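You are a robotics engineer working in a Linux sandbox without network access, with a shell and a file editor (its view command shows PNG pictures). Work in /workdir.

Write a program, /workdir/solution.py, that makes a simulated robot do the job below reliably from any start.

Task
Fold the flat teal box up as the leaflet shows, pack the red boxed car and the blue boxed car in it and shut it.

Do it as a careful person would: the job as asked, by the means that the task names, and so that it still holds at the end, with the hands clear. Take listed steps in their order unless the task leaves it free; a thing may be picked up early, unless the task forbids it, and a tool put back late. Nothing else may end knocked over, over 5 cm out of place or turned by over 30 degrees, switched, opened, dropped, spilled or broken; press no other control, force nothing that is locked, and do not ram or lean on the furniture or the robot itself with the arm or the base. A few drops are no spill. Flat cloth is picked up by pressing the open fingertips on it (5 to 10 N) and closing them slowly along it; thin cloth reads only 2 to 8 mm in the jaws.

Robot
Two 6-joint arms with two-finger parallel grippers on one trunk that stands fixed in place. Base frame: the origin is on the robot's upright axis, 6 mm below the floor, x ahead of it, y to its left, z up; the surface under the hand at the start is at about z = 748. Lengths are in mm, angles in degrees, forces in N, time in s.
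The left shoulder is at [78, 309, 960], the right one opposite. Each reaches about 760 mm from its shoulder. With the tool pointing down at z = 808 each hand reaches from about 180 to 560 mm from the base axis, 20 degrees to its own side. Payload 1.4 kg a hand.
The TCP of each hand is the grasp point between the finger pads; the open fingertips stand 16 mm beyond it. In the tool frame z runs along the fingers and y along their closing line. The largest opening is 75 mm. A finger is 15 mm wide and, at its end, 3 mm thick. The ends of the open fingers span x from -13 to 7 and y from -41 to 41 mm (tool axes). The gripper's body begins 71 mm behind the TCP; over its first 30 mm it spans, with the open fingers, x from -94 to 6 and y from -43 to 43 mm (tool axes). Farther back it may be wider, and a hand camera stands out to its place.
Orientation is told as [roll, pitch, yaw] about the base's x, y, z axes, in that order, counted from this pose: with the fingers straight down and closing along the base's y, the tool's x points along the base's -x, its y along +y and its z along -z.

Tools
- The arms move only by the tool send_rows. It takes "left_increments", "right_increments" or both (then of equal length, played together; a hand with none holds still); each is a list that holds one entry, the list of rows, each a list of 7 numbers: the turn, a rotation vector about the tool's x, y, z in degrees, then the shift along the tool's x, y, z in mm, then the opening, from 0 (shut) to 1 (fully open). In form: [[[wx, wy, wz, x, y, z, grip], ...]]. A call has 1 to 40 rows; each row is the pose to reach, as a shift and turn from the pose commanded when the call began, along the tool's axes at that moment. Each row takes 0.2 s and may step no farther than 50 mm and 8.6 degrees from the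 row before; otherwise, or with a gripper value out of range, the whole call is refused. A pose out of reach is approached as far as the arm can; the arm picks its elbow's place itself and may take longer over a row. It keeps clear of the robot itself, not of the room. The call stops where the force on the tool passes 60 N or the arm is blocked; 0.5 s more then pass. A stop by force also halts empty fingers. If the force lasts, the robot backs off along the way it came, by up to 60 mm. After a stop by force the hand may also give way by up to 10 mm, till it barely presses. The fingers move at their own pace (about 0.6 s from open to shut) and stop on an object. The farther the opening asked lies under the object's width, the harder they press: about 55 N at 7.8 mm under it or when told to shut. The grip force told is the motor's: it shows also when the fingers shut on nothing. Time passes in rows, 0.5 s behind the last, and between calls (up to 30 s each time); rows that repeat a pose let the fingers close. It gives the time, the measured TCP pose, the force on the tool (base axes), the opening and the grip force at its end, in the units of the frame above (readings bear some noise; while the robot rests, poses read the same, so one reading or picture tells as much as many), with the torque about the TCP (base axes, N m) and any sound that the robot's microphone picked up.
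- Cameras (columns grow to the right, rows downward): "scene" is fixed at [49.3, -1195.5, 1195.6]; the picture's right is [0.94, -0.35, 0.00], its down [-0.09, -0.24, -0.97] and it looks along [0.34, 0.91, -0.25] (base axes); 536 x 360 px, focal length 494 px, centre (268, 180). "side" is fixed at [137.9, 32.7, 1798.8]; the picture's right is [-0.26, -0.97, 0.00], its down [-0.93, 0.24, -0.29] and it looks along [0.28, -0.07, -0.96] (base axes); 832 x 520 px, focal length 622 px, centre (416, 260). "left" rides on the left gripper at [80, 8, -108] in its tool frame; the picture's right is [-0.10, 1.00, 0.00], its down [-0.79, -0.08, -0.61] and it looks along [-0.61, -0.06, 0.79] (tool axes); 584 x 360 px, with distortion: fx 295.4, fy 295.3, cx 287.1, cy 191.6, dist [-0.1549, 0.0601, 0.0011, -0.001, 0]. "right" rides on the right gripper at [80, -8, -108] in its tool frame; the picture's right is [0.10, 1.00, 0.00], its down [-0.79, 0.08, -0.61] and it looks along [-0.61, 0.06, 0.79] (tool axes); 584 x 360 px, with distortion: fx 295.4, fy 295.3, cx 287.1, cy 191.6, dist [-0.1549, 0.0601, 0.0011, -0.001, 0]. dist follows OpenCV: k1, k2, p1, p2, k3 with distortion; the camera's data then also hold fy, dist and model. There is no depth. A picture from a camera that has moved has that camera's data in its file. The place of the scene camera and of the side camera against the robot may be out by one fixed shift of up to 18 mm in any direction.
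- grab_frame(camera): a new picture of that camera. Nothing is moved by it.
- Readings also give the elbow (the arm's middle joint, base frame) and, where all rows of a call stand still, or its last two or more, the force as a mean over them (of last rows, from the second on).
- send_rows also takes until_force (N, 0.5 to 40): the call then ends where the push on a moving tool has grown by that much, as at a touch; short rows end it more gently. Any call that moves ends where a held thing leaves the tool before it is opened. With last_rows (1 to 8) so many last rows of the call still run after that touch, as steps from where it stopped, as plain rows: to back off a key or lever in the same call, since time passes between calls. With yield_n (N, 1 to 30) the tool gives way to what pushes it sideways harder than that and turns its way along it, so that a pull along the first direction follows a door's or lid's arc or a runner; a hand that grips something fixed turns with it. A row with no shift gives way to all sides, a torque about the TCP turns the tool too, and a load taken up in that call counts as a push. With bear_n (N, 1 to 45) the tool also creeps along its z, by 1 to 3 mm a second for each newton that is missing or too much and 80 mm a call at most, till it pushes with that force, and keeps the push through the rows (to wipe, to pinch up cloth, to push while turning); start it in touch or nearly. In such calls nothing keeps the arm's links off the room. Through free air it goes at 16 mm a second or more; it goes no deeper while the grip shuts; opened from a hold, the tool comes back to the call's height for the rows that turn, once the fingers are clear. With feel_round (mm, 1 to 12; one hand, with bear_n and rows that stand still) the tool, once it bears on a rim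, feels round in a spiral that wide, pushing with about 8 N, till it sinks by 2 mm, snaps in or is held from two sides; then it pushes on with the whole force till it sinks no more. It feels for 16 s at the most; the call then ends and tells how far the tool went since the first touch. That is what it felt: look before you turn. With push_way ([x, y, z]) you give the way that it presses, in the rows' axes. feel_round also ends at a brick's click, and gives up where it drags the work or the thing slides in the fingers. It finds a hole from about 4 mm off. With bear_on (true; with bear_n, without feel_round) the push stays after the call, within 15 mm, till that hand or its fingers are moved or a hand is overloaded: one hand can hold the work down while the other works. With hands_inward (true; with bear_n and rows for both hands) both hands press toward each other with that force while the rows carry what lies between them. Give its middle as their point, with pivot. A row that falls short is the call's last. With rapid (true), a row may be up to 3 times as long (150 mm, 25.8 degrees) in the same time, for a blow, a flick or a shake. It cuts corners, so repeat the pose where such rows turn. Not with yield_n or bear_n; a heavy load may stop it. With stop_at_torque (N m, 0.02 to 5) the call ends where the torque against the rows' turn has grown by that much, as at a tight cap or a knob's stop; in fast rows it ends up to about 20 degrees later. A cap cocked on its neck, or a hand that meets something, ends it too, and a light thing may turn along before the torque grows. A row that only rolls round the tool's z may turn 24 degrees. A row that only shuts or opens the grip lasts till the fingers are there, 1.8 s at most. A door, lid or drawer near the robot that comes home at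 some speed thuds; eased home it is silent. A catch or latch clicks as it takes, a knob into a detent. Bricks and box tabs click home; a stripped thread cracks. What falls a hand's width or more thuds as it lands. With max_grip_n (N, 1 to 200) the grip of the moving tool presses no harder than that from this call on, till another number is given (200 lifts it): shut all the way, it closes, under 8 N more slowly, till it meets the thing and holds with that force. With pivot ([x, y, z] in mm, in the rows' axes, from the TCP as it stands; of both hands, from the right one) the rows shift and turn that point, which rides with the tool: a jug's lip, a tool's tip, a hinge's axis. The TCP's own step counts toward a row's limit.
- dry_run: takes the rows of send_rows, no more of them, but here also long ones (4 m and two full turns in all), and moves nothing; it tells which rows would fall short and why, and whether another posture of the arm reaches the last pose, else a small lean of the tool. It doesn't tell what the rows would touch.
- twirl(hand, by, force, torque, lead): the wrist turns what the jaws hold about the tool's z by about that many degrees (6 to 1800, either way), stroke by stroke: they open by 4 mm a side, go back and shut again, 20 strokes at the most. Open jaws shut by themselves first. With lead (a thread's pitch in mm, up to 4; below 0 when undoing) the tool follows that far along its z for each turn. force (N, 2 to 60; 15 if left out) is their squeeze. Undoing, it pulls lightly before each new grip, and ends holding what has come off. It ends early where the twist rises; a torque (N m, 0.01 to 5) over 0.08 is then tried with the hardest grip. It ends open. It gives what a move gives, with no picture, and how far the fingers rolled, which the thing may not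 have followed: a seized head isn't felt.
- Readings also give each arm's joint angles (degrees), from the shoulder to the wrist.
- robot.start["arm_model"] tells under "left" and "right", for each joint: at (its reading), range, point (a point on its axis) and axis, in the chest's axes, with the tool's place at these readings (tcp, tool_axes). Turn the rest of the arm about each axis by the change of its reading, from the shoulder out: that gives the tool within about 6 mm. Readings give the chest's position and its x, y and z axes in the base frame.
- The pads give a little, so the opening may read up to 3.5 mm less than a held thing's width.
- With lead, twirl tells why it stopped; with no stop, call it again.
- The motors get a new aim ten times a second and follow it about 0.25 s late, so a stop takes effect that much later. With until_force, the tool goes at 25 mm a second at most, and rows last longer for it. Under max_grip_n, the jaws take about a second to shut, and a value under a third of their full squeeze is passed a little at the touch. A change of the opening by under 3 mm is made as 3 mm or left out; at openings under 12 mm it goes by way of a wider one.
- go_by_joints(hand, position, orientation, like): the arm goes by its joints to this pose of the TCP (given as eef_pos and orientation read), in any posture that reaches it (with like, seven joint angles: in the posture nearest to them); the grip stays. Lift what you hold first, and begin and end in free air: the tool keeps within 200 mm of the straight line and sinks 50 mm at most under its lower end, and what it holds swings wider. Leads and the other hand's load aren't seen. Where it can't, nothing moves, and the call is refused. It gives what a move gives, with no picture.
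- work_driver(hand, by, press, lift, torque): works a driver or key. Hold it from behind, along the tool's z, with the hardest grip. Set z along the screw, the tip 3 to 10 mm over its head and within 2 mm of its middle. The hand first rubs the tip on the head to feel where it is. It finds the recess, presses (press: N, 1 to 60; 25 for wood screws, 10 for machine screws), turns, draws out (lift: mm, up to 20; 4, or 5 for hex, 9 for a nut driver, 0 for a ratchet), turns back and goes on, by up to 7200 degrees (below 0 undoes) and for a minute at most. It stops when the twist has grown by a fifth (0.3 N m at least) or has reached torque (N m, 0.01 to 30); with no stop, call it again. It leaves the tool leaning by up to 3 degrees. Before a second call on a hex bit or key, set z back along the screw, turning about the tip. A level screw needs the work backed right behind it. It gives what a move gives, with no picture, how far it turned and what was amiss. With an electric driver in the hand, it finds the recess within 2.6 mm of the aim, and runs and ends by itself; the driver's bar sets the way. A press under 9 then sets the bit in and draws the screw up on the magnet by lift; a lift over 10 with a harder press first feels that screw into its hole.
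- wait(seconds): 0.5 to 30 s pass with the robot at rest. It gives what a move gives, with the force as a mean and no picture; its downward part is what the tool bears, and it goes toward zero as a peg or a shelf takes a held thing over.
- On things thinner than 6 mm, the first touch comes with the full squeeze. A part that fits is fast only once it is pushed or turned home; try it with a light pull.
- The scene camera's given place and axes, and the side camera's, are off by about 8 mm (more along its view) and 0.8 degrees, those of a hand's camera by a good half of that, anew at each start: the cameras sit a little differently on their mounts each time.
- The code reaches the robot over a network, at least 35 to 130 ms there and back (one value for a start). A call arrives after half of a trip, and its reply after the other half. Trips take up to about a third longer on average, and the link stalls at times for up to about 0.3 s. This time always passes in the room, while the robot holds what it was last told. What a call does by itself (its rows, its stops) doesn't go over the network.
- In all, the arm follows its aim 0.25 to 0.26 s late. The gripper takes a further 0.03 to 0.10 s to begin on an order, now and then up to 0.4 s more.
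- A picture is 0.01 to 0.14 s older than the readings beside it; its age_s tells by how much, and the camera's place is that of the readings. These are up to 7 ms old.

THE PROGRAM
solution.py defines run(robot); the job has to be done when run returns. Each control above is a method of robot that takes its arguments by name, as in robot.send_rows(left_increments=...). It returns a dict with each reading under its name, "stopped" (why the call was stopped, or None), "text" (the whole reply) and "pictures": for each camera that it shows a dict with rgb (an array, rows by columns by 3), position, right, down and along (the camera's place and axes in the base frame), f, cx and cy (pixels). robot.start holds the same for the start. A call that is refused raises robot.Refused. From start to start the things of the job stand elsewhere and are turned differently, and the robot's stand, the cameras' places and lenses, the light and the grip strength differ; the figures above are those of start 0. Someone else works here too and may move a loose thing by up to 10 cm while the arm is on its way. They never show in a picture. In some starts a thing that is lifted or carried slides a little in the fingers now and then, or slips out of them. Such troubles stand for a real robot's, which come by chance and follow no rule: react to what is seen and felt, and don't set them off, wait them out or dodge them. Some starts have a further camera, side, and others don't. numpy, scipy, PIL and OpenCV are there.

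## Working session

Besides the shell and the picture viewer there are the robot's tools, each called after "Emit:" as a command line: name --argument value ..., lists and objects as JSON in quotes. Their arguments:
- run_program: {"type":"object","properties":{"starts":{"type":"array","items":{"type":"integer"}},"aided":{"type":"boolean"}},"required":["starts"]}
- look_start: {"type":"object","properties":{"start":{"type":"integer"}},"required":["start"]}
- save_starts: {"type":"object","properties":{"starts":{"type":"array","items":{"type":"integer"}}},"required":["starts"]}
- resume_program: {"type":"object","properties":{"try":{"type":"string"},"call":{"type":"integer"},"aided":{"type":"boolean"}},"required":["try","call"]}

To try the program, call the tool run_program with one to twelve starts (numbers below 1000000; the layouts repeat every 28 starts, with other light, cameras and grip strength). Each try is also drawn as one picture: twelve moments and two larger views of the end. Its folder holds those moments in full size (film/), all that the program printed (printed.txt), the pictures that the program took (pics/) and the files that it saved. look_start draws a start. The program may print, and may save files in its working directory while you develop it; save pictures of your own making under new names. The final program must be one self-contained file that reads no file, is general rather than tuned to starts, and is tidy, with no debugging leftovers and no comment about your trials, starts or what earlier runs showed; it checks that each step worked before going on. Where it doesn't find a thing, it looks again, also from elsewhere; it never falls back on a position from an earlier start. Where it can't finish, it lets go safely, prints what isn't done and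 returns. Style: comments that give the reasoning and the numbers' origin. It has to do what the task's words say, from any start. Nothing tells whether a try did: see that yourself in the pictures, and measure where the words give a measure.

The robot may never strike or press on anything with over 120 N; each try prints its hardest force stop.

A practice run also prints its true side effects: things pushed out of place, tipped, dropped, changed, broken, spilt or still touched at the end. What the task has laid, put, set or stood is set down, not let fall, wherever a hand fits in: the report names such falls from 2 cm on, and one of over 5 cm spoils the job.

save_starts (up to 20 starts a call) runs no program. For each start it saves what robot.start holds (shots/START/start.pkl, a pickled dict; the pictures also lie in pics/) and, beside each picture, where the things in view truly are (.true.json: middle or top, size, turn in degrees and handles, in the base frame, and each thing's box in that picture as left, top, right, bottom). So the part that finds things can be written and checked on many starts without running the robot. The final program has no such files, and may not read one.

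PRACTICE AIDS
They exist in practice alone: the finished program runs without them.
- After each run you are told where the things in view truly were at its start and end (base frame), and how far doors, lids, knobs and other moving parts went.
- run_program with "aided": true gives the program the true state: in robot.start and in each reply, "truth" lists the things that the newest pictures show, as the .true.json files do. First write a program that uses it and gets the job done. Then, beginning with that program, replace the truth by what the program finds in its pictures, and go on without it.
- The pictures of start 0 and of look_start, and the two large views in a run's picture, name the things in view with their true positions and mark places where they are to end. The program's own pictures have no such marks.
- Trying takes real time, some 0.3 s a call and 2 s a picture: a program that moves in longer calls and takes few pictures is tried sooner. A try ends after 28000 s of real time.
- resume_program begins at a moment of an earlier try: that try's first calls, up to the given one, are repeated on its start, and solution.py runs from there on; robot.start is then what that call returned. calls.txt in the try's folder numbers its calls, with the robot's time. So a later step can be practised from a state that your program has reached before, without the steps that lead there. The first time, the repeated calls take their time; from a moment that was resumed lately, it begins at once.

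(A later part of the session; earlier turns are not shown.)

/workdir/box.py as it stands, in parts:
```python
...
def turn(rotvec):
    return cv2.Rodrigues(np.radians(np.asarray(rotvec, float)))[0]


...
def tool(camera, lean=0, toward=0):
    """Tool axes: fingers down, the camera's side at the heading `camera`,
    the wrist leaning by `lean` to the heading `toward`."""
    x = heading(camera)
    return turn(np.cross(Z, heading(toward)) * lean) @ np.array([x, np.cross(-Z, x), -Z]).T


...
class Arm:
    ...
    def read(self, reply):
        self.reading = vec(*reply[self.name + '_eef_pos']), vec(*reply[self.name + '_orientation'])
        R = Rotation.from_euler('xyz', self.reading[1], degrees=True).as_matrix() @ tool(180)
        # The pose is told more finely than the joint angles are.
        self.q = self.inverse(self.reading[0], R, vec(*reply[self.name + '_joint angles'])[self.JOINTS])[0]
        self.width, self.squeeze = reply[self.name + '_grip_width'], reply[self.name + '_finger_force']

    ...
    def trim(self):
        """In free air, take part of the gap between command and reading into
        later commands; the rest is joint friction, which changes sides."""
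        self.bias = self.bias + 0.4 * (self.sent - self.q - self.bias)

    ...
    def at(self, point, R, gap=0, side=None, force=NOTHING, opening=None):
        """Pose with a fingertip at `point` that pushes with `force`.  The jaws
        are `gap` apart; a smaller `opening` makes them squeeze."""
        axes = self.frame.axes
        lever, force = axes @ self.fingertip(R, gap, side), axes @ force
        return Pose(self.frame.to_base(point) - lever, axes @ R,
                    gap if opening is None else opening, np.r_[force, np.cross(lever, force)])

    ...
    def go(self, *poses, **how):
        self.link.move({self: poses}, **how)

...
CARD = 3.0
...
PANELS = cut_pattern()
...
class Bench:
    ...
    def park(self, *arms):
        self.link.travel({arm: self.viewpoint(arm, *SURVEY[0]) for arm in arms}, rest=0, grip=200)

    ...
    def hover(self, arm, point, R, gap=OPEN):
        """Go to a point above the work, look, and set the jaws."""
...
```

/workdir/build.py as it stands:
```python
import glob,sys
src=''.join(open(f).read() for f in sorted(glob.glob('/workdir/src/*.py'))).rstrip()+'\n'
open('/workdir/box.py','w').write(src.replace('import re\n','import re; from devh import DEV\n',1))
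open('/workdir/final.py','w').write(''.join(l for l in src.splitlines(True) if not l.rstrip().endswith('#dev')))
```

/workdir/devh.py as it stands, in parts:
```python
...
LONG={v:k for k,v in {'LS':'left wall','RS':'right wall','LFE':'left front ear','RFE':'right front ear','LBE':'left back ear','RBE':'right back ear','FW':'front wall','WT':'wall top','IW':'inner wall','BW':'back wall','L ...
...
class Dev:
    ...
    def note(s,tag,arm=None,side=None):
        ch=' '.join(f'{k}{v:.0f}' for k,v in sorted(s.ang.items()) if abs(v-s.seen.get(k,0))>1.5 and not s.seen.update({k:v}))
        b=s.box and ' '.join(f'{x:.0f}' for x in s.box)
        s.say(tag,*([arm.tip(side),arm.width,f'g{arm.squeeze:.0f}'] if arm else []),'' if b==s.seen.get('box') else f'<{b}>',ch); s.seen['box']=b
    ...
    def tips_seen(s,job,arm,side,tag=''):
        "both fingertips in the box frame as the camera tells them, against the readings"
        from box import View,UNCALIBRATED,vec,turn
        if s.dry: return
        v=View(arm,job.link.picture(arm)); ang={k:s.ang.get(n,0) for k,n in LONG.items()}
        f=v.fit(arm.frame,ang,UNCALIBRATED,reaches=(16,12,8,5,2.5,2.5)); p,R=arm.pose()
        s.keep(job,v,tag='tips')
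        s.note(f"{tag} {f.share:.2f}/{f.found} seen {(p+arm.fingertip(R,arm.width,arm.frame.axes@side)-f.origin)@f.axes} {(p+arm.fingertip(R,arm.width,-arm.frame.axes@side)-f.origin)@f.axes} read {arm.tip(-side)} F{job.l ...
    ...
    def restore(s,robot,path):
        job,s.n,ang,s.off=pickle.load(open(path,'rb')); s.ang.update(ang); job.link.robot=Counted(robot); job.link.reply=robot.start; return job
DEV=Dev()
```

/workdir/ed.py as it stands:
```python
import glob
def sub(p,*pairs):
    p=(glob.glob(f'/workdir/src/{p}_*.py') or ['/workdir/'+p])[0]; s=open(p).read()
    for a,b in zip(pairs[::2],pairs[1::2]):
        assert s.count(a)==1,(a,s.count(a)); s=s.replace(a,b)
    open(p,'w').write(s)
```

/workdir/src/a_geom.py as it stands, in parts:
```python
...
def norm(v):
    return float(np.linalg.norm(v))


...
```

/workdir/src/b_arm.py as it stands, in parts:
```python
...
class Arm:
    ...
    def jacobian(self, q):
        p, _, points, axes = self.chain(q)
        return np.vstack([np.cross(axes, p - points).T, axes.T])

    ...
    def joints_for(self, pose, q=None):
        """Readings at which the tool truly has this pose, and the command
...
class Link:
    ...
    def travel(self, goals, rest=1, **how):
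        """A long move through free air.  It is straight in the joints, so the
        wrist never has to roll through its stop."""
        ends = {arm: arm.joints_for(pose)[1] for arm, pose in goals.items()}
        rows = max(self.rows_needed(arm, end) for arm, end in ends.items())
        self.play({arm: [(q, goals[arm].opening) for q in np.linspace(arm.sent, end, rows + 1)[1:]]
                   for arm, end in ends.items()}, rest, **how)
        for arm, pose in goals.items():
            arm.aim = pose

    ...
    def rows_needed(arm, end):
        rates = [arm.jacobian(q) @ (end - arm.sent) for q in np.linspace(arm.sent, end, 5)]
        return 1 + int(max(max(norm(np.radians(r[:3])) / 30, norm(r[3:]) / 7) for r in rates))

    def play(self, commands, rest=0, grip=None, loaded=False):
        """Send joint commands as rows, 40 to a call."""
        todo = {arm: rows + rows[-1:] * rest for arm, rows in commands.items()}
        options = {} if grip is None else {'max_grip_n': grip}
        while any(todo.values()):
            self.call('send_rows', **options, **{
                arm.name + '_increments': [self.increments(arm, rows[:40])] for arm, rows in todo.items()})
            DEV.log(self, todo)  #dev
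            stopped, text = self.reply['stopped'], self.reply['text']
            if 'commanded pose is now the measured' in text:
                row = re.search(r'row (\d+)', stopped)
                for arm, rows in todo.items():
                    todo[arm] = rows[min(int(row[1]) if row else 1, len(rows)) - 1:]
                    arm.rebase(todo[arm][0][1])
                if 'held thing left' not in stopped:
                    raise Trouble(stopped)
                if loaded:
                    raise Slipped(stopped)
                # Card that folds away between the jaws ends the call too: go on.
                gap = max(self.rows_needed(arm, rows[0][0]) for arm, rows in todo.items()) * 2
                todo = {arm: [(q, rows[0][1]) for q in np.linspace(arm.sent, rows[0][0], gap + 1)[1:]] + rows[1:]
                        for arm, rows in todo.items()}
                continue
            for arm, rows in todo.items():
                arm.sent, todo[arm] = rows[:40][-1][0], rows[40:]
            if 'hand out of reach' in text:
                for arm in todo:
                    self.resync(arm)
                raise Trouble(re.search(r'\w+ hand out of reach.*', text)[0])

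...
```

Emit:
run_program --starts '[6,15,14,0]' --aided true

```text
start 6: the program ran to its end; ended at 381 s after 182 calls; force stops 0; side effects: car box inner is still touched; picture: runs/057_start6/film.png
truly, at the start (base frame, mm): flat teal box middle [438.0, -33.0, 737.0], turned -83.0 degrees; boxed car middle [379.0, 178.0, 750.0], turned -63.0 degrees; flat teal box inside top [440.0, -33.0, 738.0], turned -83.0 degrees; boxed car middle [303.0, -311.0, 751.0], turned -69.0 degrees; carburetor middle [279.0, -494.0, 747.0], turned -96.0 degrees; block battery middle [338.0, 425.0, 745.0], turned -96.0 degrees; knurled top nut middle [337.0, 501.0, 746.0], turned 174.0 degrees; battery cover middle [329.0, 346.0, 747.0], turned -96.0 degrees; crank pulley middle [293.0, -415.0, 744.0], turned -96.0 degrees; square mast middle [473.0, 370.0, 815.0], turned -96.0 degrees; white lamp pod middle [344.0, 591.0, 747.0], turned -96.0 degrees; finned valve cover middle [388.0, -506.0, 745.0], turned -96.0 degrees; intake manifold middle [402.0, -427.0, 746.0], turned -96.0 degrees; start tree base middle [487.0, 539.0, 754.0], turned -96.0 degrees; model engine leaflet middle [551.0, -656.0, 868.0], turned -96.0 degrees
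truly, at the end (base frame, mm): flat teal box middle [386.0, 46.0, 737.0], turned -139.0 degrees; boxed car middle [477.0, 214.0, 750.0], turned 1.0 degrees; flat teal box inside top [387.0, 44.0, 738.0], turned -139.0 degrees; boxed car middle [238.0, -254.0, 750.0], turned 92.0 degrees; flat teal box left front ear middle [379.0, 128.0, 758.0], turned to 88.2 degrees (shut 90.0, open 0.0); flat teal box wall top middle [331.0, 107.0, 780.0], turned to 54.0 degrees (shut 90.0, open 0.0); flat teal box inner wall middle [346.0, 90.0, 778.0], turned to 68.5 degrees (shut 90.0, open 0.0); flat teal box front wall middle [335.0, 103.0, 757.0], turned to 69.4 degrees (shut 90.0, open 0.0); flat teal box left side middle [443.0, 96.0, 758.0], turned to 89.7 degrees (shut 90.0, open 0.0); flat teal box right front ear middle [307.0, 60.0, 758.0], turned to 96.4 degrees (shut 90.0, open 0.0); flat teal box right side middle [328.0, -5.0, 758.0], turned to 91.4 degrees (shut 90.0, open 0.0); flat teal box right back ear middle [387.0, -73.0, 758.0], turned to -1.2 degrees (shut 90.0, open 0.0); flat teal box right lid wing middle [437.0, -147.0, 737.0], turned to 1.4 degrees (shut 90.0, open 0.0); flat teal box left back ear middle [510.0, 40.0, 758.0], turned to -33.9 degrees (shut 90.0, open 0.0); flat teal box back wall middle [445.0, -23.0, 737.0], turned to 0.0 degrees (shut 90.0, open 0.0); flat teal box lid middle [502.0, -87.0, 737.0], turned to -0.0 degrees (shut 90.0, open 0.0)
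truly, parts that move: flat teal box right front ear turns from 90 (shut) to 0 (open) degrees: -0 at the start, -0.7 to 147.4 on the way, 96.4 at the end; flat teal box right side turns from 90 (shut) to 0 (open) degrees: 0 at the start, 0 to 134.5 on the way, 91.4 at the end; flat teal box inner wall turns from 90 (shut) to 0 (open) degrees: 0 at the start, 0 to 121 on the way, 68.5 at the end; flat teal box left front ear turns from 90 (shut) to 0 (open) degrees: -0 at the start, -56.8 to 143.3 on the way, 88.2 at the end; flat teal box wall top turns from 90 (shut) to 0 (open) degrees: -0 at the start, -0 to 97.9 on the way, 54 at the end; flat teal box front wall turns from 90 (shut) to 0 (open) degrees: -0 at the start, -0 to 90.6 on the way, 69.4 at the end; flat teal box left side turns from 90 (shut) to 0 (open) degrees: 0 at the start, 0 to 155 on the way, 89.7 at the end; flat teal box left back ear turns from 90 (shut) to 0 (open) degrees: 0 at the start, -56.8 to 0.1 on the way, -33.9 at the end
4 the fingers did not get down over the wall ['fold_back:1606', 'pinch:1062', 'expect:871']

start 15: the program ran to its end; ended at 227 s after 79 calls; force stops 0; side effects: none; picture: runs/057_start15/film.png
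truly, at the start (base frame, mm): flat teal box middle [441.0, 126.0, 743.0], turned -82.0 degrees; boxed car middle [302.0, 301.0, 755.0], turned -27.0 degrees; flat teal box inside top [442.0, 126.0, 744.0], turned -82.0 degrees; boxed car middle [479.0, -92.0, 755.0], turned 3.0 degrees; carburetor middle [378.0, -335.0, 754.0], turned -85.0 degrees; flat teal box left front ear middle [335.0, 210.0, 743.0], turned to -0.0 degrees (shut 90.0, open 0.0); flat teal box left side middle [427.0, 223.0, 743.0], turned to 0.0 degrees (shut 90.0, open 0.0); crank pulley middle [377.0, -255.0, 750.0], turned -85.0 degrees; flat teal box wall top middle [326.0, 110.0, 743.0], turned to -0.0 degrees (shut 90.0, open 0.0); flat teal box front wall middle [351.0, 114.0, 743.0], turned to -0.0 degrees (shut 90.0, open 0.0); flat teal box inner wall middle [302.0, 107.0, 743.0], turned to 0.0 degrees (shut 90.0, open 0.0); finned valve cover middle [488.0, -326.0, 751.0], turned -85.0 degrees; flat teal box left back ear middle [516.0, 235.0, 743.0], turned to 0.0 degrees (shut 90.0, open 0.0); intake manifold middle [486.0, -246.0, 753.0], turned -85.0 degrees; flat teal box right front ear middle [362.0, 16.0, 743.0], turned to -0.0 degrees (shut 90.0, open 0.0); flat teal box back wall middle [531.0, 138.0, 743.0], turned to -0.0 degrees (shut 90.0, open 0.0)
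truly, at the end (base frame, mm): flat teal box middle [438.0, 123.0, 743.0], turned -83.0 degrees; boxed car middle [302.0, 301.0, 755.0], turned -27.0 degrees; flat teal box inside top [440.0, 124.0, 744.0], turned -83.0 degrees; boxed car middle [259.0, -254.0, 757.0], turned 89.0 degrees; flat teal box right side middle [451.0, 26.0, 743.0], turned to 0.0 degrees (shut 90.0, open 0.0); flat teal box right back ear middle [540.0, 38.0, 743.0], turned to 0.1 degrees (shut 90.0, open 0.0); flat teal box right front ear middle [359.0, 14.0, 743.0], turned to 0.0 degrees (shut 90.0, open 0.0); flat teal box front wall middle [348.0, 112.0, 743.0], turned to 0.0 degrees (shut 90.0, open 0.0); flat teal box back wall middle [528.0, 135.0, 743.0], turned to -0.0 degrees (shut 90.0, open 0.0); flat teal box wall top middle [323.0, 108.0, 743.0], turned to -0.0 degrees (shut 90.0, open 0.0); flat teal box inner wall middle [299.0, 105.0, 743.0], turned to -0.0 degrees (shut 90.0, open 0.0); flat teal box left side middle [425.0, 221.0, 743.0], turned to 0.1 degrees (shut 90.0, open 0.0); flat teal box right lid wing middle [627.0, 59.0, 743.0], turned to 0.0 degrees (shut 90.0, open 0.0); flat teal box lid middle [613.0, 146.0, 743.0], turned to -0.0 degrees (shut 90.0, open 0.0); flat teal box left back ear middle [515.0, 232.0, 743.0], turned to 0.1 degrees (shut 90.0, open 0.0); flat teal box left front ear middle [333.0, 209.0, 743.0], turned to 0.0 degrees (shut 90.0, open 0.0)
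truly, parts that move: flat teal box left front ear turns from 90 (shut) to 0 (open) degrees: -0 at the start, -0 to -0 on the way, 0 at the end; flat teal box left side turns from 90 (shut) to 0 (open) degrees: 0 at the start, 0 to 0.1 on the way, 0.1 at the end; flat teal box wall top turns from 90 (shut) to 0 (open) degrees: -0 at the start, -0 to -0 on the way, -0 at the end; flat teal box front wall turns from 90 (shut) to 0 (open) degrees: -0 at the start, -0 to 0.1 on the way, 0 at the end; flat teal box inner wall turns from 90 (shut) to 0 (open) degrees: 0 at the start, 0 to 0 on the way, -0 at the end; flat teal box left back ear turns from 90 (shut) to 0 (open) degrees: 0 at the start, 0 to 0.1 on the way, 0.1 at the end; flat teal box right front ear turns from 90 (shut) to 0 (open) degrees: -0 at the start, -0 to -0 on the way, 0 at the end; flat teal box back wall turns from 90 (shut) to 0 (open) degrees: -0 at the start, -0 to 0.1 on the way, -0 at the end
1 the right wall does not stay up ['lay_out:1572', 'raise_side_wall:1279']

start 14: the program ran to its end; ended at 446 s after 198 calls; force stops 0; side effects: car box inner is still touched; picture: runs/057_start14/film.png
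truly, at the start (base frame, mm): flat teal box middle [494.0, -13.0, 741.0], turned -166.0 degrees; boxed car middle [502.0, 323.0, 755.0], turned -118.0 degrees; flat teal box inside top [495.0, -14.0, 743.0], turned -166.0 degrees; boxed car middle [311.0, -27.0, 754.0], turned 141.0 degrees; finned valve cover middle [398.0, -411.0, 749.0], turned -96.0 degrees; carburetor middle [289.0, -399.0, 753.0], turned -96.0 degrees; model engine leaflet middle [563.0, -558.0, 872.0], turned -96.0 degrees; intake manifold middle [412.0, -332.0, 751.0], turned -96.0 degrees; crank pulley middle [302.0, -320.0, 749.0], turned -96.0 degrees; battery cover middle [330.0, 441.0, 752.0], turned -96.0 degrees; block battery middle [338.0, 520.0, 750.0], turned -96.0 degrees; knurled top nut middle [336.0, 596.0, 751.0], turned 174.0 degrees; square mast middle [473.0, 466.0, 824.0], turned -96.0 degrees; white lamp pod middle [342.0, 686.0, 752.0], turned -96.0 degrees; flat teal box right lid wing middle [453.0, -208.0, 741.0], turned to 0.0 degrees (shut 90.0, open 0.0); flat teal box lid flap middle [557.0, -262.0, 741.0], turned to 0.0 degrees (shut 90.0, open 0.0)
truly, at the end (base frame, mm): flat teal box middle [411.0, 44.0, 741.0], turned -138.0 degrees; boxed car middle [502.0, 217.0, 754.0], turned -179.0 degrees; flat teal box inside top [412.0, 43.0, 743.0], turned -138.0 degrees; boxed car middle [264.0, -248.0, 755.0], turned -90.0 degrees; flat teal box left front ear middle [403.0, 129.0, 765.0], turned to 85.5 degrees (shut 90.0, open 0.0); flat teal box inner wall middle [368.0, 91.0, 788.0], turned to 66.4 degrees (shut 90.0, open 0.0); flat teal box wall top middle [353.0, 107.0, 784.0], turned to 43.8 degrees (shut 90.0, open 0.0); flat teal box front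 wall middle [358.0, 102.0, 761.0], turned to 65.8 degrees (shut 90.0, open 0.0); flat teal box left side middle [469.0, 97.0, 763.0], turned to 84.1 degrees (shut 90.0, open 0.0); flat teal box right front ear middle [330.0, 54.0, 766.0], turned to 98.5 degrees (shut 90.0, open 0.0); flat teal box right side middle [352.0, -9.0, 763.0], turned to 81.7 degrees (shut 90.0, open 0.0); flat teal box right back ear middle [412.0, -76.0, 762.0], turned to -1.2 degrees (shut 90.0, open 0.0); flat teal box right lid wing middle [466.0, -147.0, 742.0], turned to 1.4 degrees (shut 90.0, open 0.0); flat teal box left back ear middle [535.0, 38.0, 762.0], turned to -21.5 degrees (shut 90.0, open 0.0); flat teal box back wall middle [472.0, -23.0, 741.0], turned to 0.2 degrees (shut 90.0, open 0.0); flat teal box lid middle [529.0, -86.0, 741.0], turned to -0.3 degrees (shut 90.0, open 0.0)
truly, parts that move: flat teal box right lid wing turns from 90 (shut) to 0 (open) degrees: 0 at the start, 0 to 2 on the way, 1.4 at the end; flat teal box lid flap turns from 90 (shut) to 0 (open) degrees: 0 at the start, 0 to 0 on the way, 0 at the end; flat teal box right back ear turns from 90 (shut) to 0 (open) degrees: 0 at the start, -2.7 to 0 on the way, -1.2 at the end; flat teal box inner wall turns from 90 (shut) to 0 (open) degrees: 0 at the start, 0 to 122.2 on the way, 66.4 at the end; flat teal box right front ear turns from 90 (shut) to 0 (open) degrees: -0 at the start, -2.7 to 146.9 on the way, 98.5 at the end; flat teal box wall top turns from 90 (shut) to 0 (open) degrees: -0 at the start, -0 to 90.6 on the way, 43.8 at the end; flat teal box front wall turns from 90 (shut) to 0 (open) degrees: -0 at the start, -0 to 90.6 on the way, 65.8 at the end; flat teal box right side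 turns from 90 (shut) to 0 (open) degrees: 0 at the start, 0 to 135.9 on the way, 81.7 at the end
4 the fingers did not get down over the wall ['fold_back:1606', 'pinch:1062', 'expect:871']

start 0: the program ran to its end; ended at 356 s after 174 calls; force stops 0; side effects: car box inner is still touched; picture: runs/057_start0/film.png
truly, at the start (base frame, mm): flat teal box middle [366.0, -64.0, 747.0], turned -62.0 degrees; boxed car middle [387.0, 179.0, 760.0], turned -87.0 degrees; flat teal box inside top [367.0, -63.0, 749.0], turned -62.0 degrees; boxed car middle [489.0, -230.0, 760.0], turned -131.0 degrees; square mast middle [350.0, 336.0, 830.0], turned -86.0 degrees; crank pulley middle [318.0, -469.0, 755.0], turned -86.0 degrees; carburetor middle [319.0, -549.0, 758.0], turned -86.0 degrees; start tree base middle [333.0, 505.0, 766.0], turned -86.0 degrees; knurled top nut middle [192.0, 440.0, 757.0], turned -176.0 degrees; block battery middle [207.0, 366.0, 756.0], turned -86.0 degrees; white lamp pod middle [182.0, 529.0, 758.0], turned -86.0 degrees; battery cover middle [213.0, 286.0, 759.0], turned -86.0 degrees; intake manifold middle [428.0, -461.0, 758.0], turned -86.0 degrees; finned valve cover middle [429.0, -541.0, 755.0], turned -86.0 degrees; start tree leaflet middle [531.0, 519.0, 879.0], turned -86.0 degrees; flat teal box right front ear middle [330.0, -194.0, 747.0], turned to -0.0 degrees (shut 90.0, open 0.0)
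truly, at the end (base frame, mm): flat teal box middle [410.0, 46.0, 747.0], turned -138.0 degrees; boxed car middle [500.0, 216.0, 760.0], turned 0.0 degrees; flat teal box inside top [411.0, 45.0, 749.0], turned -138.0 degrees; boxed car middle [266.0, -247.0, 760.0], turned -89.0 degrees; flat teal box left front ear middle [403.0, 131.0, 771.0], turned to 86.0 degrees (shut 90.0, open 0.0); flat teal box inner wall middle [368.0, 93.0, 795.0], turned to 67.4 degrees (shut 90.0, open 0.0); flat teal box wall top middle [353.0, 110.0, 790.0], turned to 43.0 degrees (shut 90.0, open 0.0); flat teal box front wall middle [358.0, 104.0, 767.0], turned to 66.0 degrees (shut 90.0, open 0.0); flat teal box left side middle [468.0, 99.0, 769.0], turned to 85.2 degrees (shut 90.0, open 0.0); flat teal box right front ear middle [329.0, 57.0, 773.0], turned to 97.6 degrees (shut 90.0, open 0.0); flat teal box right side middle [351.0, -7.0, 769.0], turned to 81.8 degrees (shut 90.0, open 0.0); flat teal box right back ear middle [411.0, -74.0, 769.0], turned to -1.5 degrees (shut 90.0, open 0.0); flat teal box right lid wing middle [464.0, -146.0, 748.0], turned to 1.4 degrees (shut 90.0, open 0.0); flat teal box left back ear middle [535.0, 40.0, 768.0], turned to -25.6 degrees (shut 90.0, open 0.0); flat teal box back wall middle [471.0, -21.0, 748.0], turned to 0.1 degrees (shut 90.0, open 0.0); flat teal box lid middle [528.0, -85.0, 748.0], turned to -0.2 degrees (shut 90.0, open 0.0)
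truly, parts that move: flat teal box right front ear turns from 90 (shut) to 0 (open) degrees: -0 at the start, -1.1 to 147.4 on the way, 97.6 at the end; flat teal box inner wall turns from 90 (shut) to 0 (open) degrees: 0 at the start, 0 to 122.7 on the way, 67.4 at the end; flat teal box right side turns from 90 (shut) to 0 (open) degrees: 0 at the start, 0 to 134.8 on the way, 81.8 at the end; flat teal box wall top turns from 90 (shut) to 0 (open) degrees: -0 at the start, -0 to 89.1 on the way, 43 at the end; flat teal box front wall turns from 90 (shut) to 0 (open) degrees: -0 at the start, -0 to 90.7 on the way, 66 at the end; flat teal box left back ear turns from 90 (shut) to 0 (open) degrees: 0 at the start, -44.6 to 0.4 on the way, -25.6 at the end; flat teal box left side turns from 90 (shut) to 0 (open) degrees: 0 at the start, 0 to 151 on the way, 85.2 at the end; flat teal box left lid wing turns from 90 (shut) to 0 (open) degrees: 0 at the start, 0 to 0 on the way, 0 at the end
4 the fingers did not get down over the wall ['fold_back:1606', 'pinch:1062', 'expect:871']
```

```bash
cd /workdir; sed -n '8,22p' runs/057_start15/dev.txt | cut -c1-150; for s in 6 0 14; do echo; grep -E "stance| shut | top | over [0-9]|bring|carried|dragged" runs/057_start$s/dev.txt | head -12 | cut -c1-140;  sed -n '/upright/,$p' runs/057_start$s/dev.txt | cut -c1-140; done
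```

```text
26 53s set blue [ 0.2 -0.6  3.7] [ 250.2 -258.7  751.1] 36.1 g12  
29 58s stance left ('right wall', 0) [-1.  0.  0.] [ 0.  0. -1.]
32 62s look l 0.98/182 [-1.2  0.9 -0.  -0.2]
35 76s shut [ -2.  -53.1 -13.7] 64.8 g16 <441 125 743 8 0> 
36 80s top 60 61 [ -2.2 -50.7  -6.8] 47.5 g0 <441 124 743 8 0> 
37 85s open [  1.6 -51.9  52.4] 64.2 g0 <440 126 743 8 0> 
37 85s stance left ('right wall', 0) [-1.  0.  0.] [ 0.  0. -1.]
39 86s look l 0.98/178 [-0.7  0.1 -0.  -0.3] RS?-1/0~1.9
42 100s shut [ -3.4 -52.4 -13.5] 64.7 g16 <440 124 743 8 0> 
43 104s top 60 61 [ -3.4 -49.7  -6.7] 48.1 g0  
44 108s open [  0.6 -51.1  53.5] 65.2 g0 <439 126 743 8 0> 
44 108s stance left ('right wall', 0) [-1.  0.  0.] [ 0.  0. -1.]
46 110s look l 0.97/178 [ 0.1  0.1 -0.2 -0.4] RS?-1/0~1.9
49 123s shut [ -5.  -51.1 -13.4] 66.5 g16 <440 124 743 8 0> 
50 127s top 59 61 [ -4.6 -48.1  -6.3] 49.9 g0  

46 88s stance right ('right wall', -20) [-1.   0.  -0.2] [ 0.2  0.  -1. ]
52 106s shut [-26.8 -59.   -6. ] 67.0 g16 <438 -34 737 7 0> 
53 111s top 60 61 [-22.5 -54.5   0.8] 52.6 g10  RS60
54 115s stance right ('right wall', -20) [-1.   0.  -0.2] [ 0.2  0.  -1. ]
59 129s shut [-25.2 -53.2  -2.1] 65.2 g12 <440 -23 737 5 0> 
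60 133s top 102 44 [-23.4 -46.2  -0.3] 30.6 g0  RS114
61 134s over 24 [-24.5 -44.9  -0.3] 19.6 g0  RS134
62 139s stance right ('right wall', -20) [-1.   0.  -0.2] [ 0.2  0.  -1. ]
67 146s bring right [  0.  -81.5  14.6] [334.   0.   0.]
73 159s carried [  4.1 -80.8  16.6] 2.0 g58 <319 4 737 1 0> 
79 166s stance right ('left wall', 0) [-1.  0.  0.] [ 0.  0. -1.]
85 184s shut [-2.3 50.8 -7.7] 65.2 g17 <319 6 737 1 0> 
157 340s upright [-95.   25.   72.7] 0.0 g45 <389 27 738 -50 1> BW1 FW62 LFE82 LID0 LS80 RFE89 RS92
159 344s over [-26.4  26.5  54.4] 0.0 g45 <389 26 737 -50 0> FW91 IW14 LFE99 LS84 WT65
161 348s opened [-26.7  27.8  46.4] 55.8 g0 <389 26 737 -49 0> FW82 IW22 LFE89 LS86 WT77
162 349s 82 25 [-28.4  26.2  41.7] 40.3 g3  LS88 WT84
163 350s 82 42 [-30.8  26.5  34.6] 37.4 g1  FW84 IW25 LS90 WT91
164 352s NOTE ['stopped in row 3 (left hand): the held thing left the tool; the commanded pose is now the measured one']
165 354s NOTE ['stopped in row 2 (left hand): the held thing left the tool; the commanded pose is now the measured one']
166 355s 82 61 [-39.1  24.9  22. ] 28.6 g0 <388 26 737 -49 0> FW89 IW44 WT97
167 356s forward [-40.3  25.   19.6] 28.8 g1  IW48
168 359s pinched [-53.2  26.6  23.5] 8.5 g48 <391 26 737 -48 0> FW91 IW121 WT58
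173 367s on [-49.8 -63.2  41.7] 0.0 g41 <390 24 739 -48 2> IW119 WT61
174 369s 18 [-44.3 -61.6  33. ] 0.0 g41  
176 372s locked [-59.8 -50.  104. ] 0.0 g42 <389 24 737 -50 0> FW88 IW90 RS88 WT65
178 376s SAVED 4
180 377s look l 0.67/65 [-23.2  -1.5   0.9  -1.1] FW87/54~2.7 WT90/49~3.0 IW90/63~3.0 LFE90/85~3.0 RS90/83~3.0 RFE90/82~3.0
182 381s TROUBLE the fingers did not get down over the wall <386 46 737 -49 0> FW69 IW68 RFE96 RS91 WT54

29 56s stance right ('right wall', 0) [-1.  0.  0.] [ 0.  0. -1.]
35 72s shut [ -8.7 -53.5 -10.2] 68.2 g16 <366 -65 747 28 0> 
36 77s top 60 61 [ -1.5 -53.2  -2.1] 51.2 g5 <363 -59 747 28 0> RS55
37 81s stance right ('right wall', 0) [-1.  0.  0.] [ 0.  0. -1.]
42 95s shut [ -4.8 -50.5  -4.3] 65.2 g15 <360 -49 747 27 0> 
43 98s top 103 43 [ -1.3 -44.5  -3.2] 33.5 g0  RS110
44 100s over 24 [ -1.3 -44.6  -3.4] 19.8 g2  RS135
45 105s stance right ('right wall', 0) [-1.  0.  0.] [ 0.  0. -1.]
50 110s bring right [  0.  -81.5  14.6] [334.   0.  -0.]
56 122s carried [  3.  -82.1  17.1] 2.0 g55 <350 4 748 1 0> 
72 149s stance left ('left wall', -20) [-1.  0.  0.] [ 0.  0. -1.]
78 166s shut [-23.2  58.1  -7.2] 68.8 g16 <350 6 747 1 0> 
150 316s upright [-95.1  25.3  72.5] 0.0 g37 <416 28 749 -49 1> BW1 FW63 LFE84 LID0 LS82 RFE89 RS92
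152 320s over [-29.1  26.7  55.6] 0.0 g37 <416 28 747 -49 0> FW91 IW14 LFE99 WT62
154 325s opened [-26.5  27.9  46. ] 56.5 g2  FW82 IW22 LFE89 LS86 WT78
155 326s 82 25 [-30.3  26.5  42.2] 40.5 g2  LS88 WT85
156 327s 82 42 [-32.8  26.   36.6] 36.0 g3  IW25 LS90 WT89
157 328s 82 61 [-39.7  26.1  29.3] 29.2 g2  FW85 IW54 WT81
158 330s forward [-40.7  26.1  26.9] 29.0 g0  IW60
159 333s pinched [-54.8  25.6  31.4] 8.5 g50  FW91 IW123 WT53
164 340s on [-59.5 -57.2  46.7] 0.0 g38 <418 27 751 -48 3> WT58
165 342s 18 [-60.4 -60.6  44.1] 0.0 g38  
166 344s 26 [-60.1 -63.7  41.1] 0.0 g38  
168 348s locked [-60.6 -58.6  82.8] 0.0 g38 <418 27 748 -48 0> FW88 IW84 RS87 WT66
170 352s SAVED 4
172 353s look l 0.70/86 [-6.7  2.7 -1.  -0.4] FW90/53~3.0 WT90/43~3.0 IW90/66~3.0 LFE90/84~3.0 RS90/80~3.0 RFE90/80~3.0
174 356s TROUBLE the fingers did not get down over the wall <410 46 747 -48 0> FW66 IW67 LFE86 LS85 RFE98 RS82 WT43

46 94s dragged <422 10 741 -68 0> 
47 98s stance left ('right wall', -40) [-1.  0.  0.] [ 0.  0. -1.]
53 116s shut [-44.7 -58.9 -10. ] 67.8 g18 <421 9 741 -67 0> 
54 120s top 60 61 [-41.1 -53.9  -5.2] 49.1 g0 <423 9 741 -68 0> RS14
55 124s stance left ('right wall', -40) [-1.  0.  0.] [ 0.  0. -1.]
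60 139s shut [-44.5 -57.6  -9.7] 67.2 g14 <422 9 741 -68 0> 
61 144s top 82 54 [-41.6 -63.4  -5.6] 44.1 g8  RS70
62 148s stance left ('right wall', -40) [-1.  0.  0.] [ 0.  0. -1.]
67 162s shut [-39.8 -52.7  -3.6] 59.0 g8 <423 9 741 -68 0> RS48
68 165s top 109 40 [-40.7 -45.9  -5.8] 28.8 g0  RS119
69 167s over 25 [-40.5 -46.   -5.9] 22.3 g5  RBE-3 RFE-3 RS136
70 171s stance left ('right wall', -40) [-1.  0.  0.] [ 0.  0. -1.]
174 406s upright [-96.   23.7  72.8] 0.0 g38 <415 21 742 -50 1> BW0 FW61 LFE83 LID0 LS81 RFE89 RS92
176 410s over [-25.3  25.5  55.5] 0.0 g39 <415 21 741 -50 0> FW90 IW14 LFE99 LS83 WT63
178 414s opened [-27.5  27.4  47.8] 56.3 g1  FW76 IW17 LFE88 LS87 WT84
179 415s 82 25 [-30.4  26.1  40.5] 40.5 g1  IW19 LFE90 LS90 WT91
180 416s 82 42 [-32.6  26.   35.9] 36.1 g4  FW80 IW38 WT81
181 418s 82 61 [-39.   26.3  28.5] 29.0 g1  FW85 IW64 WT74
182 419s forward [-39.   25.3  26.4] 29.0 g2  IW68
183 422s pinched [-53.9  24.6  30.2] 8.6 g46 <415 22 741 -49 0> FW91 IW122 LS88 WT54
188 430s on [-59.2 -58.8  48.3] 0.0 g37 <418 22 745 -47 3> BW-1 IW120 WT59
189 432s 18 [-59.5 -61.3  46. ] 0.0 g37  
190 434s 26 [-59.6 -65.8  41.3] 0.0 g36  
192 438s locked [-60.3 -58.7  81.5] 0.0 g36 <416 25 741 -47 0> FW88 IW92 RS88 WT66
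194 442s SAVED 4
196 443s look l 0.64/77 [-7.6 -0.7 -0.2 -0.3] FW90/53~3.0 WT90/44~3.0 IW90/66~3.0 LFE90/84~3.0 RS90/80~3.0 RFE90/81~3.0
198 446s TROUBLE the fingers did not get down over the wall <411 44 741 -48 0> FW66 IW66 LFE86 LS84 RFE98 RS82 WT44
```

```bash
cd /workdir && cat > solution.py <<'E'
import sys; sys.path.insert(0,'/workdir')
import box,traceback
from box import *
from devh import *
def run(robot):
    job=DEV.restore(robot,'/workdir/runs/054_start15/state_2.pkl'); arm=job.left
    for a in job.arms: a.read(robot.start)
    name='right wall'; panel,R=PANELS[name],tool(180); hinge=panel.out*panel.hinge+Z*CARD
    inside=27; level=-2.7
    def pose(a,gap,force=0,op=None,height=0,lat=0): return arm.at(hinge-panel.out*inside+Z*height,turn(panel.axis*a)@R,gap,-panel.out,-Z*force-panel.out*lat,op)
    def T(t): DEV.tips_seen(job,arm,-panel.out,t+f' RS{DEV.ang["RS"]:.1f}')
    for op,g,tilts in ((55,19,range(0,13,2)),):
        job.hover(arm,hinge+Z*68,R)
        arm.go(pose(level,75,height=13),step=15,rest=1); arm.trim()
        arm.go(pose(level,75),pose(level,75,4),pose(level,71,4),pose(level,71,44),step=6,rest=1); T('44N')
        arm.go(pose(level,66,44,op),rest=4,grip=g); T('bite')
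        for a in tilts: arm.go(pose(a,66,44,op)); T(f'a{a}')
        arm.go(pose(10,75,0),pose(0,75,height=60),grip=200)
E
```

```text
(no output)
```

Emit:
resume_program --try "054_start15" --call 58 --aided true

```text
start 15: the program ran to its end; ended at 138 s after 23 calls; force stops 0; side effects: none; picture: runs/058_start15/film.png
truly, at the start (base frame, mm): flat teal box middle [441.0, 126.0, 743.0], turned -82.0 degrees; boxed car middle [302.0, 301.0, 755.0], turned -27.0 degrees; flat teal box inside top [442.0, 126.0, 744.0], turned -82.0 degrees; boxed car middle [479.0, -92.0, 755.0], turned 3.0 degrees; carburetor middle [378.0, -335.0, 754.0], turned -85.0 degrees; flat teal box left front ear middle [335.0, 210.0, 743.0], turned to -0.0 degrees (shut 90.0, open 0.0); flat teal box left side middle [427.0, 223.0, 743.0], turned to 0.0 degrees (shut 90.0, open 0.0); crank pulley middle [377.0, -255.0, 750.0], turned -85.0 degrees; flat teal box wall top middle [326.0, 110.0, 743.0], turned to -0.0 degrees (shut 90.0, open 0.0); flat teal box front wall middle [351.0, 114.0, 743.0], turned to -0.0 degrees (shut 90.0, open 0.0); flat teal box inner wall middle [302.0, 107.0, 743.0], turned to 0.0 degrees (shut 90.0, open 0.0); finned valve cover middle [488.0, -326.0, 751.0], turned -85.0 degrees; flat teal box left back ear middle [516.0, 235.0, 743.0], turned to 0.0 degrees (shut 90.0, open 0.0); intake manifold middle [486.0, -246.0, 753.0], turned -85.0 degrees; flat teal box right front ear middle [362.0, 16.0, 743.0], turned to -0.0 degrees (shut 90.0, open 0.0); flat teal box back wall middle [531.0, 138.0, 743.0], turned to -0.0 degrees (shut 90.0, open 0.0)
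truly, at the end (base frame, mm): flat teal box middle [345.0, 8.0, 743.0], turned -89.0 degrees; boxed car middle [505.0, 205.0, 755.0], turned -1.0 degrees; flat teal box inside top [347.0, 8.0, 744.0], turned -89.0 degrees; boxed car middle [259.0, -255.0, 757.0], turned 90.0 degrees; flat teal box right side middle [347.0, -90.0, 743.0], turned to 0.1 degrees (shut 90.0, open 0.0); flat teal box right back ear middle [437.0, -88.0, 743.0], turned to 0.1 degrees (shut 90.0, open 0.0); flat teal box right front ear middle [254.0, -92.0, 743.0], turned to 0.0 degrees (shut 90.0, open 0.0); flat teal box back wall middle [436.0, 10.0, 743.0], turned to 0.0 degrees (shut 90.0, open 0.0); flat teal box front wall middle [254.0, 6.0, 743.0], turned to 0.0 degrees (shut 90.0, open 0.0); flat teal box wall top middle [229.0, 5.0, 743.0], turned to -0.0 degrees (shut 90.0, open 0.0); crank pulley middle [377.0, -255.0, 750.0], turned -85.0 degrees; flat teal box inner wall middle [205.0, 5.0, 743.0], turned to -0.0 degrees (shut 90.0, open 0.0); flat teal box right lid wing middle [526.0, -76.0, 743.0], turned to 0.0 degrees (shut 90.0, open 0.0); flat teal box left side middle [343.0, 106.0, 743.0], turned to 0.0 degrees (shut 90.0, open 0.0); flat teal box lid middle [521.0, 12.0, 743.0], turned to -0.0 degrees (shut 90.0, open 0.0); carburetor middle [378.0, -335.0, 754.0], turned -85.0 degrees
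truly, parts that move: flat teal box left front ear turns from 90 (shut) to 0 (open) degrees: -0 at the start, -0 to -0 on the way, 0 at the end; flat teal box left side turns from 90 (shut) to 0 (open) degrees: 0 at the start, 0 to 0 on the way, 0 at the end; flat teal box wall top turns from 90 (shut) to 0 (open) degrees: -0 at the start, -0 to -0 on the way, -0 at the end; flat teal box front wall turns from 90 (shut) to 0 (open) degrees: -0 at the start, -0 to -0 on the way, 0 at the end; flat teal box inner wall turns from 90 (shut) to 0 (open) degrees: 0 at the start, 0 to 0 on the way, -0 at the end; flat teal box left back ear turns from 90 (shut) to 0 (open) degrees: 0 at the start, 0 to 0 on the way, 0 at the end; flat teal box right front ear turns from 90 (shut) to 0 (open) degrees: -0 at the start, -0 to -0 on the way, 0 at the end; flat teal box back wall turns from 90 (shut) to 0 (open) degrees: -0 at the start, -0 to -0 on the way, 0 at the end
```

```bash
cd /workdir && cat $(ls -d runs/* | tail -1)/dev.txt
```

```text
60 116s look l 0.98/176 [ 0.9  0.3  0.8 -0.3]
64 124s 44N RS0.0 0.97/134 seen [  1.6 -51.5   1.8] [   1.3 -124.3   -0.5] read [  -3.1 -121.1  -16.1] F[1.7, -3.3, 39.4] g0.0 [ -2.8 -48.4 -12.5] 70.8 g0 <346 5 743 2 0> 
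66 126s bite RS0.0 0.96/130 seen [  1.6 -52.1   1.8] [   1.3 -120.1   -0.5] read [  -2.6 -117.   -16. ] F[-1.8, 0.9, 38.2] g15.0 [ -2.4 -49.1 -12.4] 66.0 g15 <346 4 743 2 0> 
68 128s a0 RS2.7 0.97/133 seen [  1.7 -52.3   1.9] [   1.2 -120.1    1.6] read [  -2.6 -116.2  -14. ] F[1.2, -5.3, 38.8] g16.4 [ -2.3 -48.4 -12.5] 65.8 g16  RS3
70 129s a2 RS5.1 0.97/129 seen [  1.7 -52.4   1.9] [   1.2 -120.     3.5] read [  -2.8 -115.7  -11.8] F[2.1, -7.6, 38.7] g15.9 [ -2.5 -48.1 -12.1] 65.6 g16  RS5
72 130s a4 RS7.9 0.96/125 seen [  1.7 -52.9   2.1] [   1.1 -119.7    5.9] read [  -3.1 -115.    -9.7] F[4.9, -8.3, 36.8] g14.7 [ -2.9 -48.  -12.1] 65.0 g15  RS8
74 131s a6 RS10.8 0.98/125 seen [  1.9 -54.1   2. ] [   1.1 -119.4    8. ] read [  -3.6 -114.7   -7.5] F[4.8, -9.2, 38.9] g14.2 [ -3.1 -49.3 -12.1] 63.6 g14  RS11
76 132s a8 RS13.5 0.97/120 seen [  1.9 -56.6   2.2] [   1.  -119.    10.3] read [  -4.1 -113.3   -5.6] F[-4.5, 0.4, 39.2] g13.8 [ -3.5 -50.7 -12.2] 61.0 g14  RS14
78 133s a10 RS0.1 0.71/77 seen [  2.9 -59.8  -1.4] [   1.7 -115.7   10.1] read [  -4.8 -109.9   -3.9] F[4.5, -8.8, 38.8] g0.0 [ -3.7 -53.4 -12.1] 55.1 g0  RS0
80 134s a12 RS0.1 0.73/79 seen [  2.4 -59.2  -0.1] [   0.9 -114.7   12.8] read [  -4.6 -108.9   -2.4] F[4.4, -10.0, 38.0] g0.0 [ -3.7 -52.8 -12.1] 55.0 g0  
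```

```bash
cd /workdir && cat > solution.py <<'E'
import sys; sys.path.insert(0,'/workdir')
import box,traceback
from box import *
from devh import *
def run(robot):
    job=DEV.restore(robot,'/workdir/runs/054_start15/state_2.pkl'); arm=job.left
    for a in job.arms: a.read(robot.start)
    inside=27; level=-2.7
    def pose(a,gap,force=0,op=None,height=0,lat=0,outer=0):
        Rr=turn(panel.axis*a)@R; p=arm.at(hinge-panel.out*inside+Z*height,Rr,gap,-panel.out,-Z*force-panel.out*lat,op)
        return p._replace(wrench=p.wrench+arm.at(hinge,Rr,gap,panel.out,-Z*outer).wrench)
    def T(t): DEV.tips_seen(job,arm,-panel.out,t+f' {DEV.ang[LONG[name]]:.1f}')
    for arm,name in ((job.left,'right wall'),(job.right,'left wall')):
        panel,R=PANELS[name],tool(180); hinge=panel.out*panel.hinge+Z*CARD
        job.hover(arm,hinge+Z*68,R)
        arm.go(pose(level,75,height=13),step=15,rest=1); arm.trim()
        if arm is job.left:
            arm.go(pose(level,75),pose(level,75,4),pose(level,71,4),pose(level,71,24,outer=22),step=6,rest=1); T('46N')
            arm.go(pose(level,66,24,55,outer=22),rest=4,grip=18); T('bite')
            for a in (0,4,7,10,14,20): arm.go(pose(a,66,44,55)); T(f'a{a}')
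        else:
            arm.go(pose(level,75),pose(level,75,4),pose(level,71,4),pose(level,71,55),step=6,rest=1); T('55N')
            arm.go(pose(level,66,55,55,lat=5),rest=4,grip=20); T('bite')
            for a in (0,4,7,10,14,20): arm.go(pose(a,66,55,55,lat=5)); T(f'a{a}')
        arm.go(pose(10,75,0),pose(0,75,height=60),grip=200); DEV.note('off'); job.park(arm)
E
```

```text
(no output)
```

Emit:
resume_program --try "054_start15" --call 58 --aided true

```text
start 15: the program crashed; ended at 126 s after 9 calls; force stops 0; side effects: car box is still touched; car box right side is still touched; picture: runs/059_start15/film.png
truly, at the start (base frame, mm): flat teal box middle [441.0, 126.0, 743.0], turned -82.0 degrees; boxed car middle [302.0, 301.0, 755.0], turned -27.0 degrees; flat teal box inside top [442.0, 126.0, 744.0], turned -82.0 degrees; boxed car middle [479.0, -92.0, 755.0], turned 3.0 degrees; carburetor middle [378.0, -335.0, 754.0], turned -85.0 degrees; flat teal box left front ear middle [335.0, 210.0, 743.0], turned to -0.0 degrees (shut 90.0, open 0.0); flat teal box left side middle [427.0, 223.0, 743.0], turned to 0.0 degrees (shut 90.0, open 0.0); crank pulley middle [377.0, -255.0, 750.0], turned -85.0 degrees; flat teal box wall top middle [326.0, 110.0, 743.0], turned to -0.0 degrees (shut 90.0, open 0.0); flat teal box front wall middle [351.0, 114.0, 743.0], turned to -0.0 degrees (shut 90.0, open 0.0); flat teal box inner wall middle [302.0, 107.0, 743.0], turned to 0.0 degrees (shut 90.0, open 0.0); finned valve cover middle [488.0, -326.0, 751.0], turned -85.0 degrees; flat teal box left back ear middle [516.0, 235.0, 743.0], turned to 0.0 degrees (shut 90.0, open 0.0); intake manifold middle [486.0,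 -246.0, 753.0], turned -85.0 degrees; flat teal box right front ear middle [362.0, 16.0, 743.0], turned to -0.0 degrees (shut 90.0, open 0.0); flat teal box back wall middle [531.0, 138.0, 743.0], turned to -0.0 degrees (shut 90.0, open 0.0)
truly, at the end (base frame, mm): flat teal box middle [346.0, 3.0, 743.0], turned -88.0 degrees; boxed car middle [505.0, 205.0, 755.0], turned -1.0 degrees; flat teal box inside top [348.0, 3.0, 744.0], turned -88.0 degrees; boxed car middle [259.0, -255.0, 757.0], turned 90.0 degrees; flat teal box right side middle [349.0, -95.0, 743.0], turned to -0.0 degrees (shut 90.0, open 0.0); flat teal box right back ear middle [439.0, -92.0, 743.0], turned to 0.1 degrees (shut 90.0, open 0.0); flat teal box right front ear middle [256.0, -98.0, 743.0], turned to 0.0 degrees (shut 90.0, open 0.0); flat teal box back wall middle [437.0, 6.0, 743.0], turned to 0.0 degrees (shut 90.0, open 0.0); flat teal box front wall middle [255.0, 0.0, 743.0], turned to 0.0 degrees (shut 90.0, open 0.0); flat teal box wall top middle [230.0, 0.0, 743.0], turned to -0.0 degrees (shut 90.0, open 0.0); flat teal box inner wall middle [206.0, -1.0, 743.0], turned to -0.0 degrees (shut 90.0, open 0.0); crank pulley middle [377.0, -255.0, 750.0], turned -85.0 degrees; flat teal box right lid wing middle [528.0, -80.0, 743.0], turned to 0.0 degrees (shut 90.0, open 0.0); flat teal box left side middle [343.0, 101.0, 743.0], turned to 0.0 degrees (shut 90.0, open 0.0); flat teal box lid middle [522.0, 8.0, 743.0], turned to -0.0 degrees (shut 90.0, open 0.0); flat teal box left back ear middle [433.0, 103.0, 743.0], turned to 0.0 degrees (shut 90.0, open 0.0)
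truly, parts that move: flat teal box left front ear turns from 90 (shut) to 0 (open) degrees: -0 at the start, -0 to -0 on the way, 0 at the end; flat teal box left side turns from 90 (shut) to 0 (open) degrees: 0 at the start, 0 to 0 on the way, 0 at the end; flat teal box wall top turns from 90 (shut) to 0 (open) degrees: -0 at the start, -0 to -0 on the way, -0 at the end; flat teal box front wall turns from 90 (shut) to 0 (open) degrees: -0 at the start, -0 to -0 on the way, 0 at the end; flat teal box inner wall turns from 90 (shut) to 0 (open) degrees: 0 at the start, 0 to 0 on the way, -0 at the end; flat teal box left back ear turns from 90 (shut) to 0 (open) degrees: 0 at the start, 0 to 0 on the way, 0 at the end; flat teal box right front ear turns from 90 (shut) to 0 (open) degrees: -0 at the start, -0 to -0 on the way, 0 at the end; flat teal box back wall turns from 90 (shut) to 0 (open) degrees: -0 at the start, -0 to -0 on the way, 0 at the end
Traceback (most recent call last):
  File "solution.py", line 20, in run
    for a in (0,4,7,10,14,20): arm.go(pose(a,66,44,55)); T(f'a{a}')
                               ~~~~~~^^^^^^^^^^^^^^^^^^
  File "/workdir/box.py", line 261, in go
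    self.link.move({self: poses}, **how)
    ~~~~~~~~~~~~~~^^^^^^^^^^^^^^^^^^^^^^
  File "/workdir/box.py", line 335, in move
    self.play(commands, rest, **how)
    ~~~~~~~~~^^^^^^^^^^^^^^^^^^^^^^^
  File "/workdir/box.py", line 359, in play
    self.call('send_rows', **options, **{
    ~~~~~~~~~^^^^^^^^^^^^^^^^^^^^^^^^^^^^
  File "/workdir/box.py", line 306, in call
    raise Trouble(f'{control} was refused: {refusal}') from None
box.Trouble: send_rows was refused: row 1 steps farther than a row can; nothing moved
```

```bash
cd /workdir && cat $(ls -d runs/* | tail -1)/dev.txt | sed 's/read \[[^]]*\]//'
```

```text
60 116s look l 0.98/176 [ 0.9  0.3  0.8 -0.3]
64 125s 46N 0.0 0.97/136 seen [  2.7 -52.    1.9] [   2.2 -124.8   -0.7]  F[-0.9, 0.0, 40.6] g0.0 [ -3.1 -47.5 -13.1] 70.8 g0 <346 5 743 2 0> 
66 126s bite -0.0 0.98/134 seen [  2.7 -52.7   1.7] [   2.3 -120.1   -0.6]  F[2.3, -5.6, 41.0] g14.4 [ -2.5 -49.2 -13. ] 65.5 g14 <346 3 743 2 0> 
```

```bash
cd /workdir && python - <<'E'
from ed import sub
s=open('src/b_arm.py').read()
a=s.index("        ends = {arm: arm.joints_for(pose)[1]"); b=s.index("    def play(self")
s=s[:a]+'''        self.play({arm: [(arm.joints_for(pose)[1], pose.opening)] for arm, pose in goals.items()}, rest, **how)
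        for arm, pose in goals.items():
            arm.aim = pose

    @staticmethod
    def spaced(commands):
        """The joint commands, with more between those too far apart for a row."""
        rows = {arm: [(arm.sent, None)] for arm in commands}
        for step in zip(*commands.values()):
            rates = [arm.jacobian(q) @ (end - rows[arm][-1][0]) for arm, (end, _) in zip(rows, step)
                     for q in np.linspace(rows[arm][-1][0], end, 3)]
            count = 1 + int(max(max(norm(np.radians(r[:3])) / 33, norm(r[3:]) / 7.3) for r in rates))
            for arm, (end, opening) in zip(rows, step):
                rows[arm] += [(q, opening) for q in np.linspace(rows[arm][-1][0], end, count + 1)[1:]]
        return {arm: rows[arm][1:] for arm in rows}

'''+s[b:]
open('src/b_arm.py','w').write(s)
sub('b',"todo = {arm: rows + rows[-1:] * rest for arm, rows in commands.items()}","todo = self.spaced({arm: rows + rows[-1:] * rest for arm, rows in commands.items()})",
"""                # Card that folds away between the jaws ends the call too: go on.
                gap = max(self.rows_needed(arm, rows[0][0]) for arm, rows in todo.items()) * 2
                todo = {arm: [(q, rows[0][1]) for q in np.linspace(arm.sent, rows[0][0], gap + 1)[1:]] + rows[1:]
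                        for arm, rows in todo.items()}
""","""                todo = self.spaced(todo)    # card that folds away between the jaws ends a call too
""")
E
python build.py
```

```text
(no output)
```

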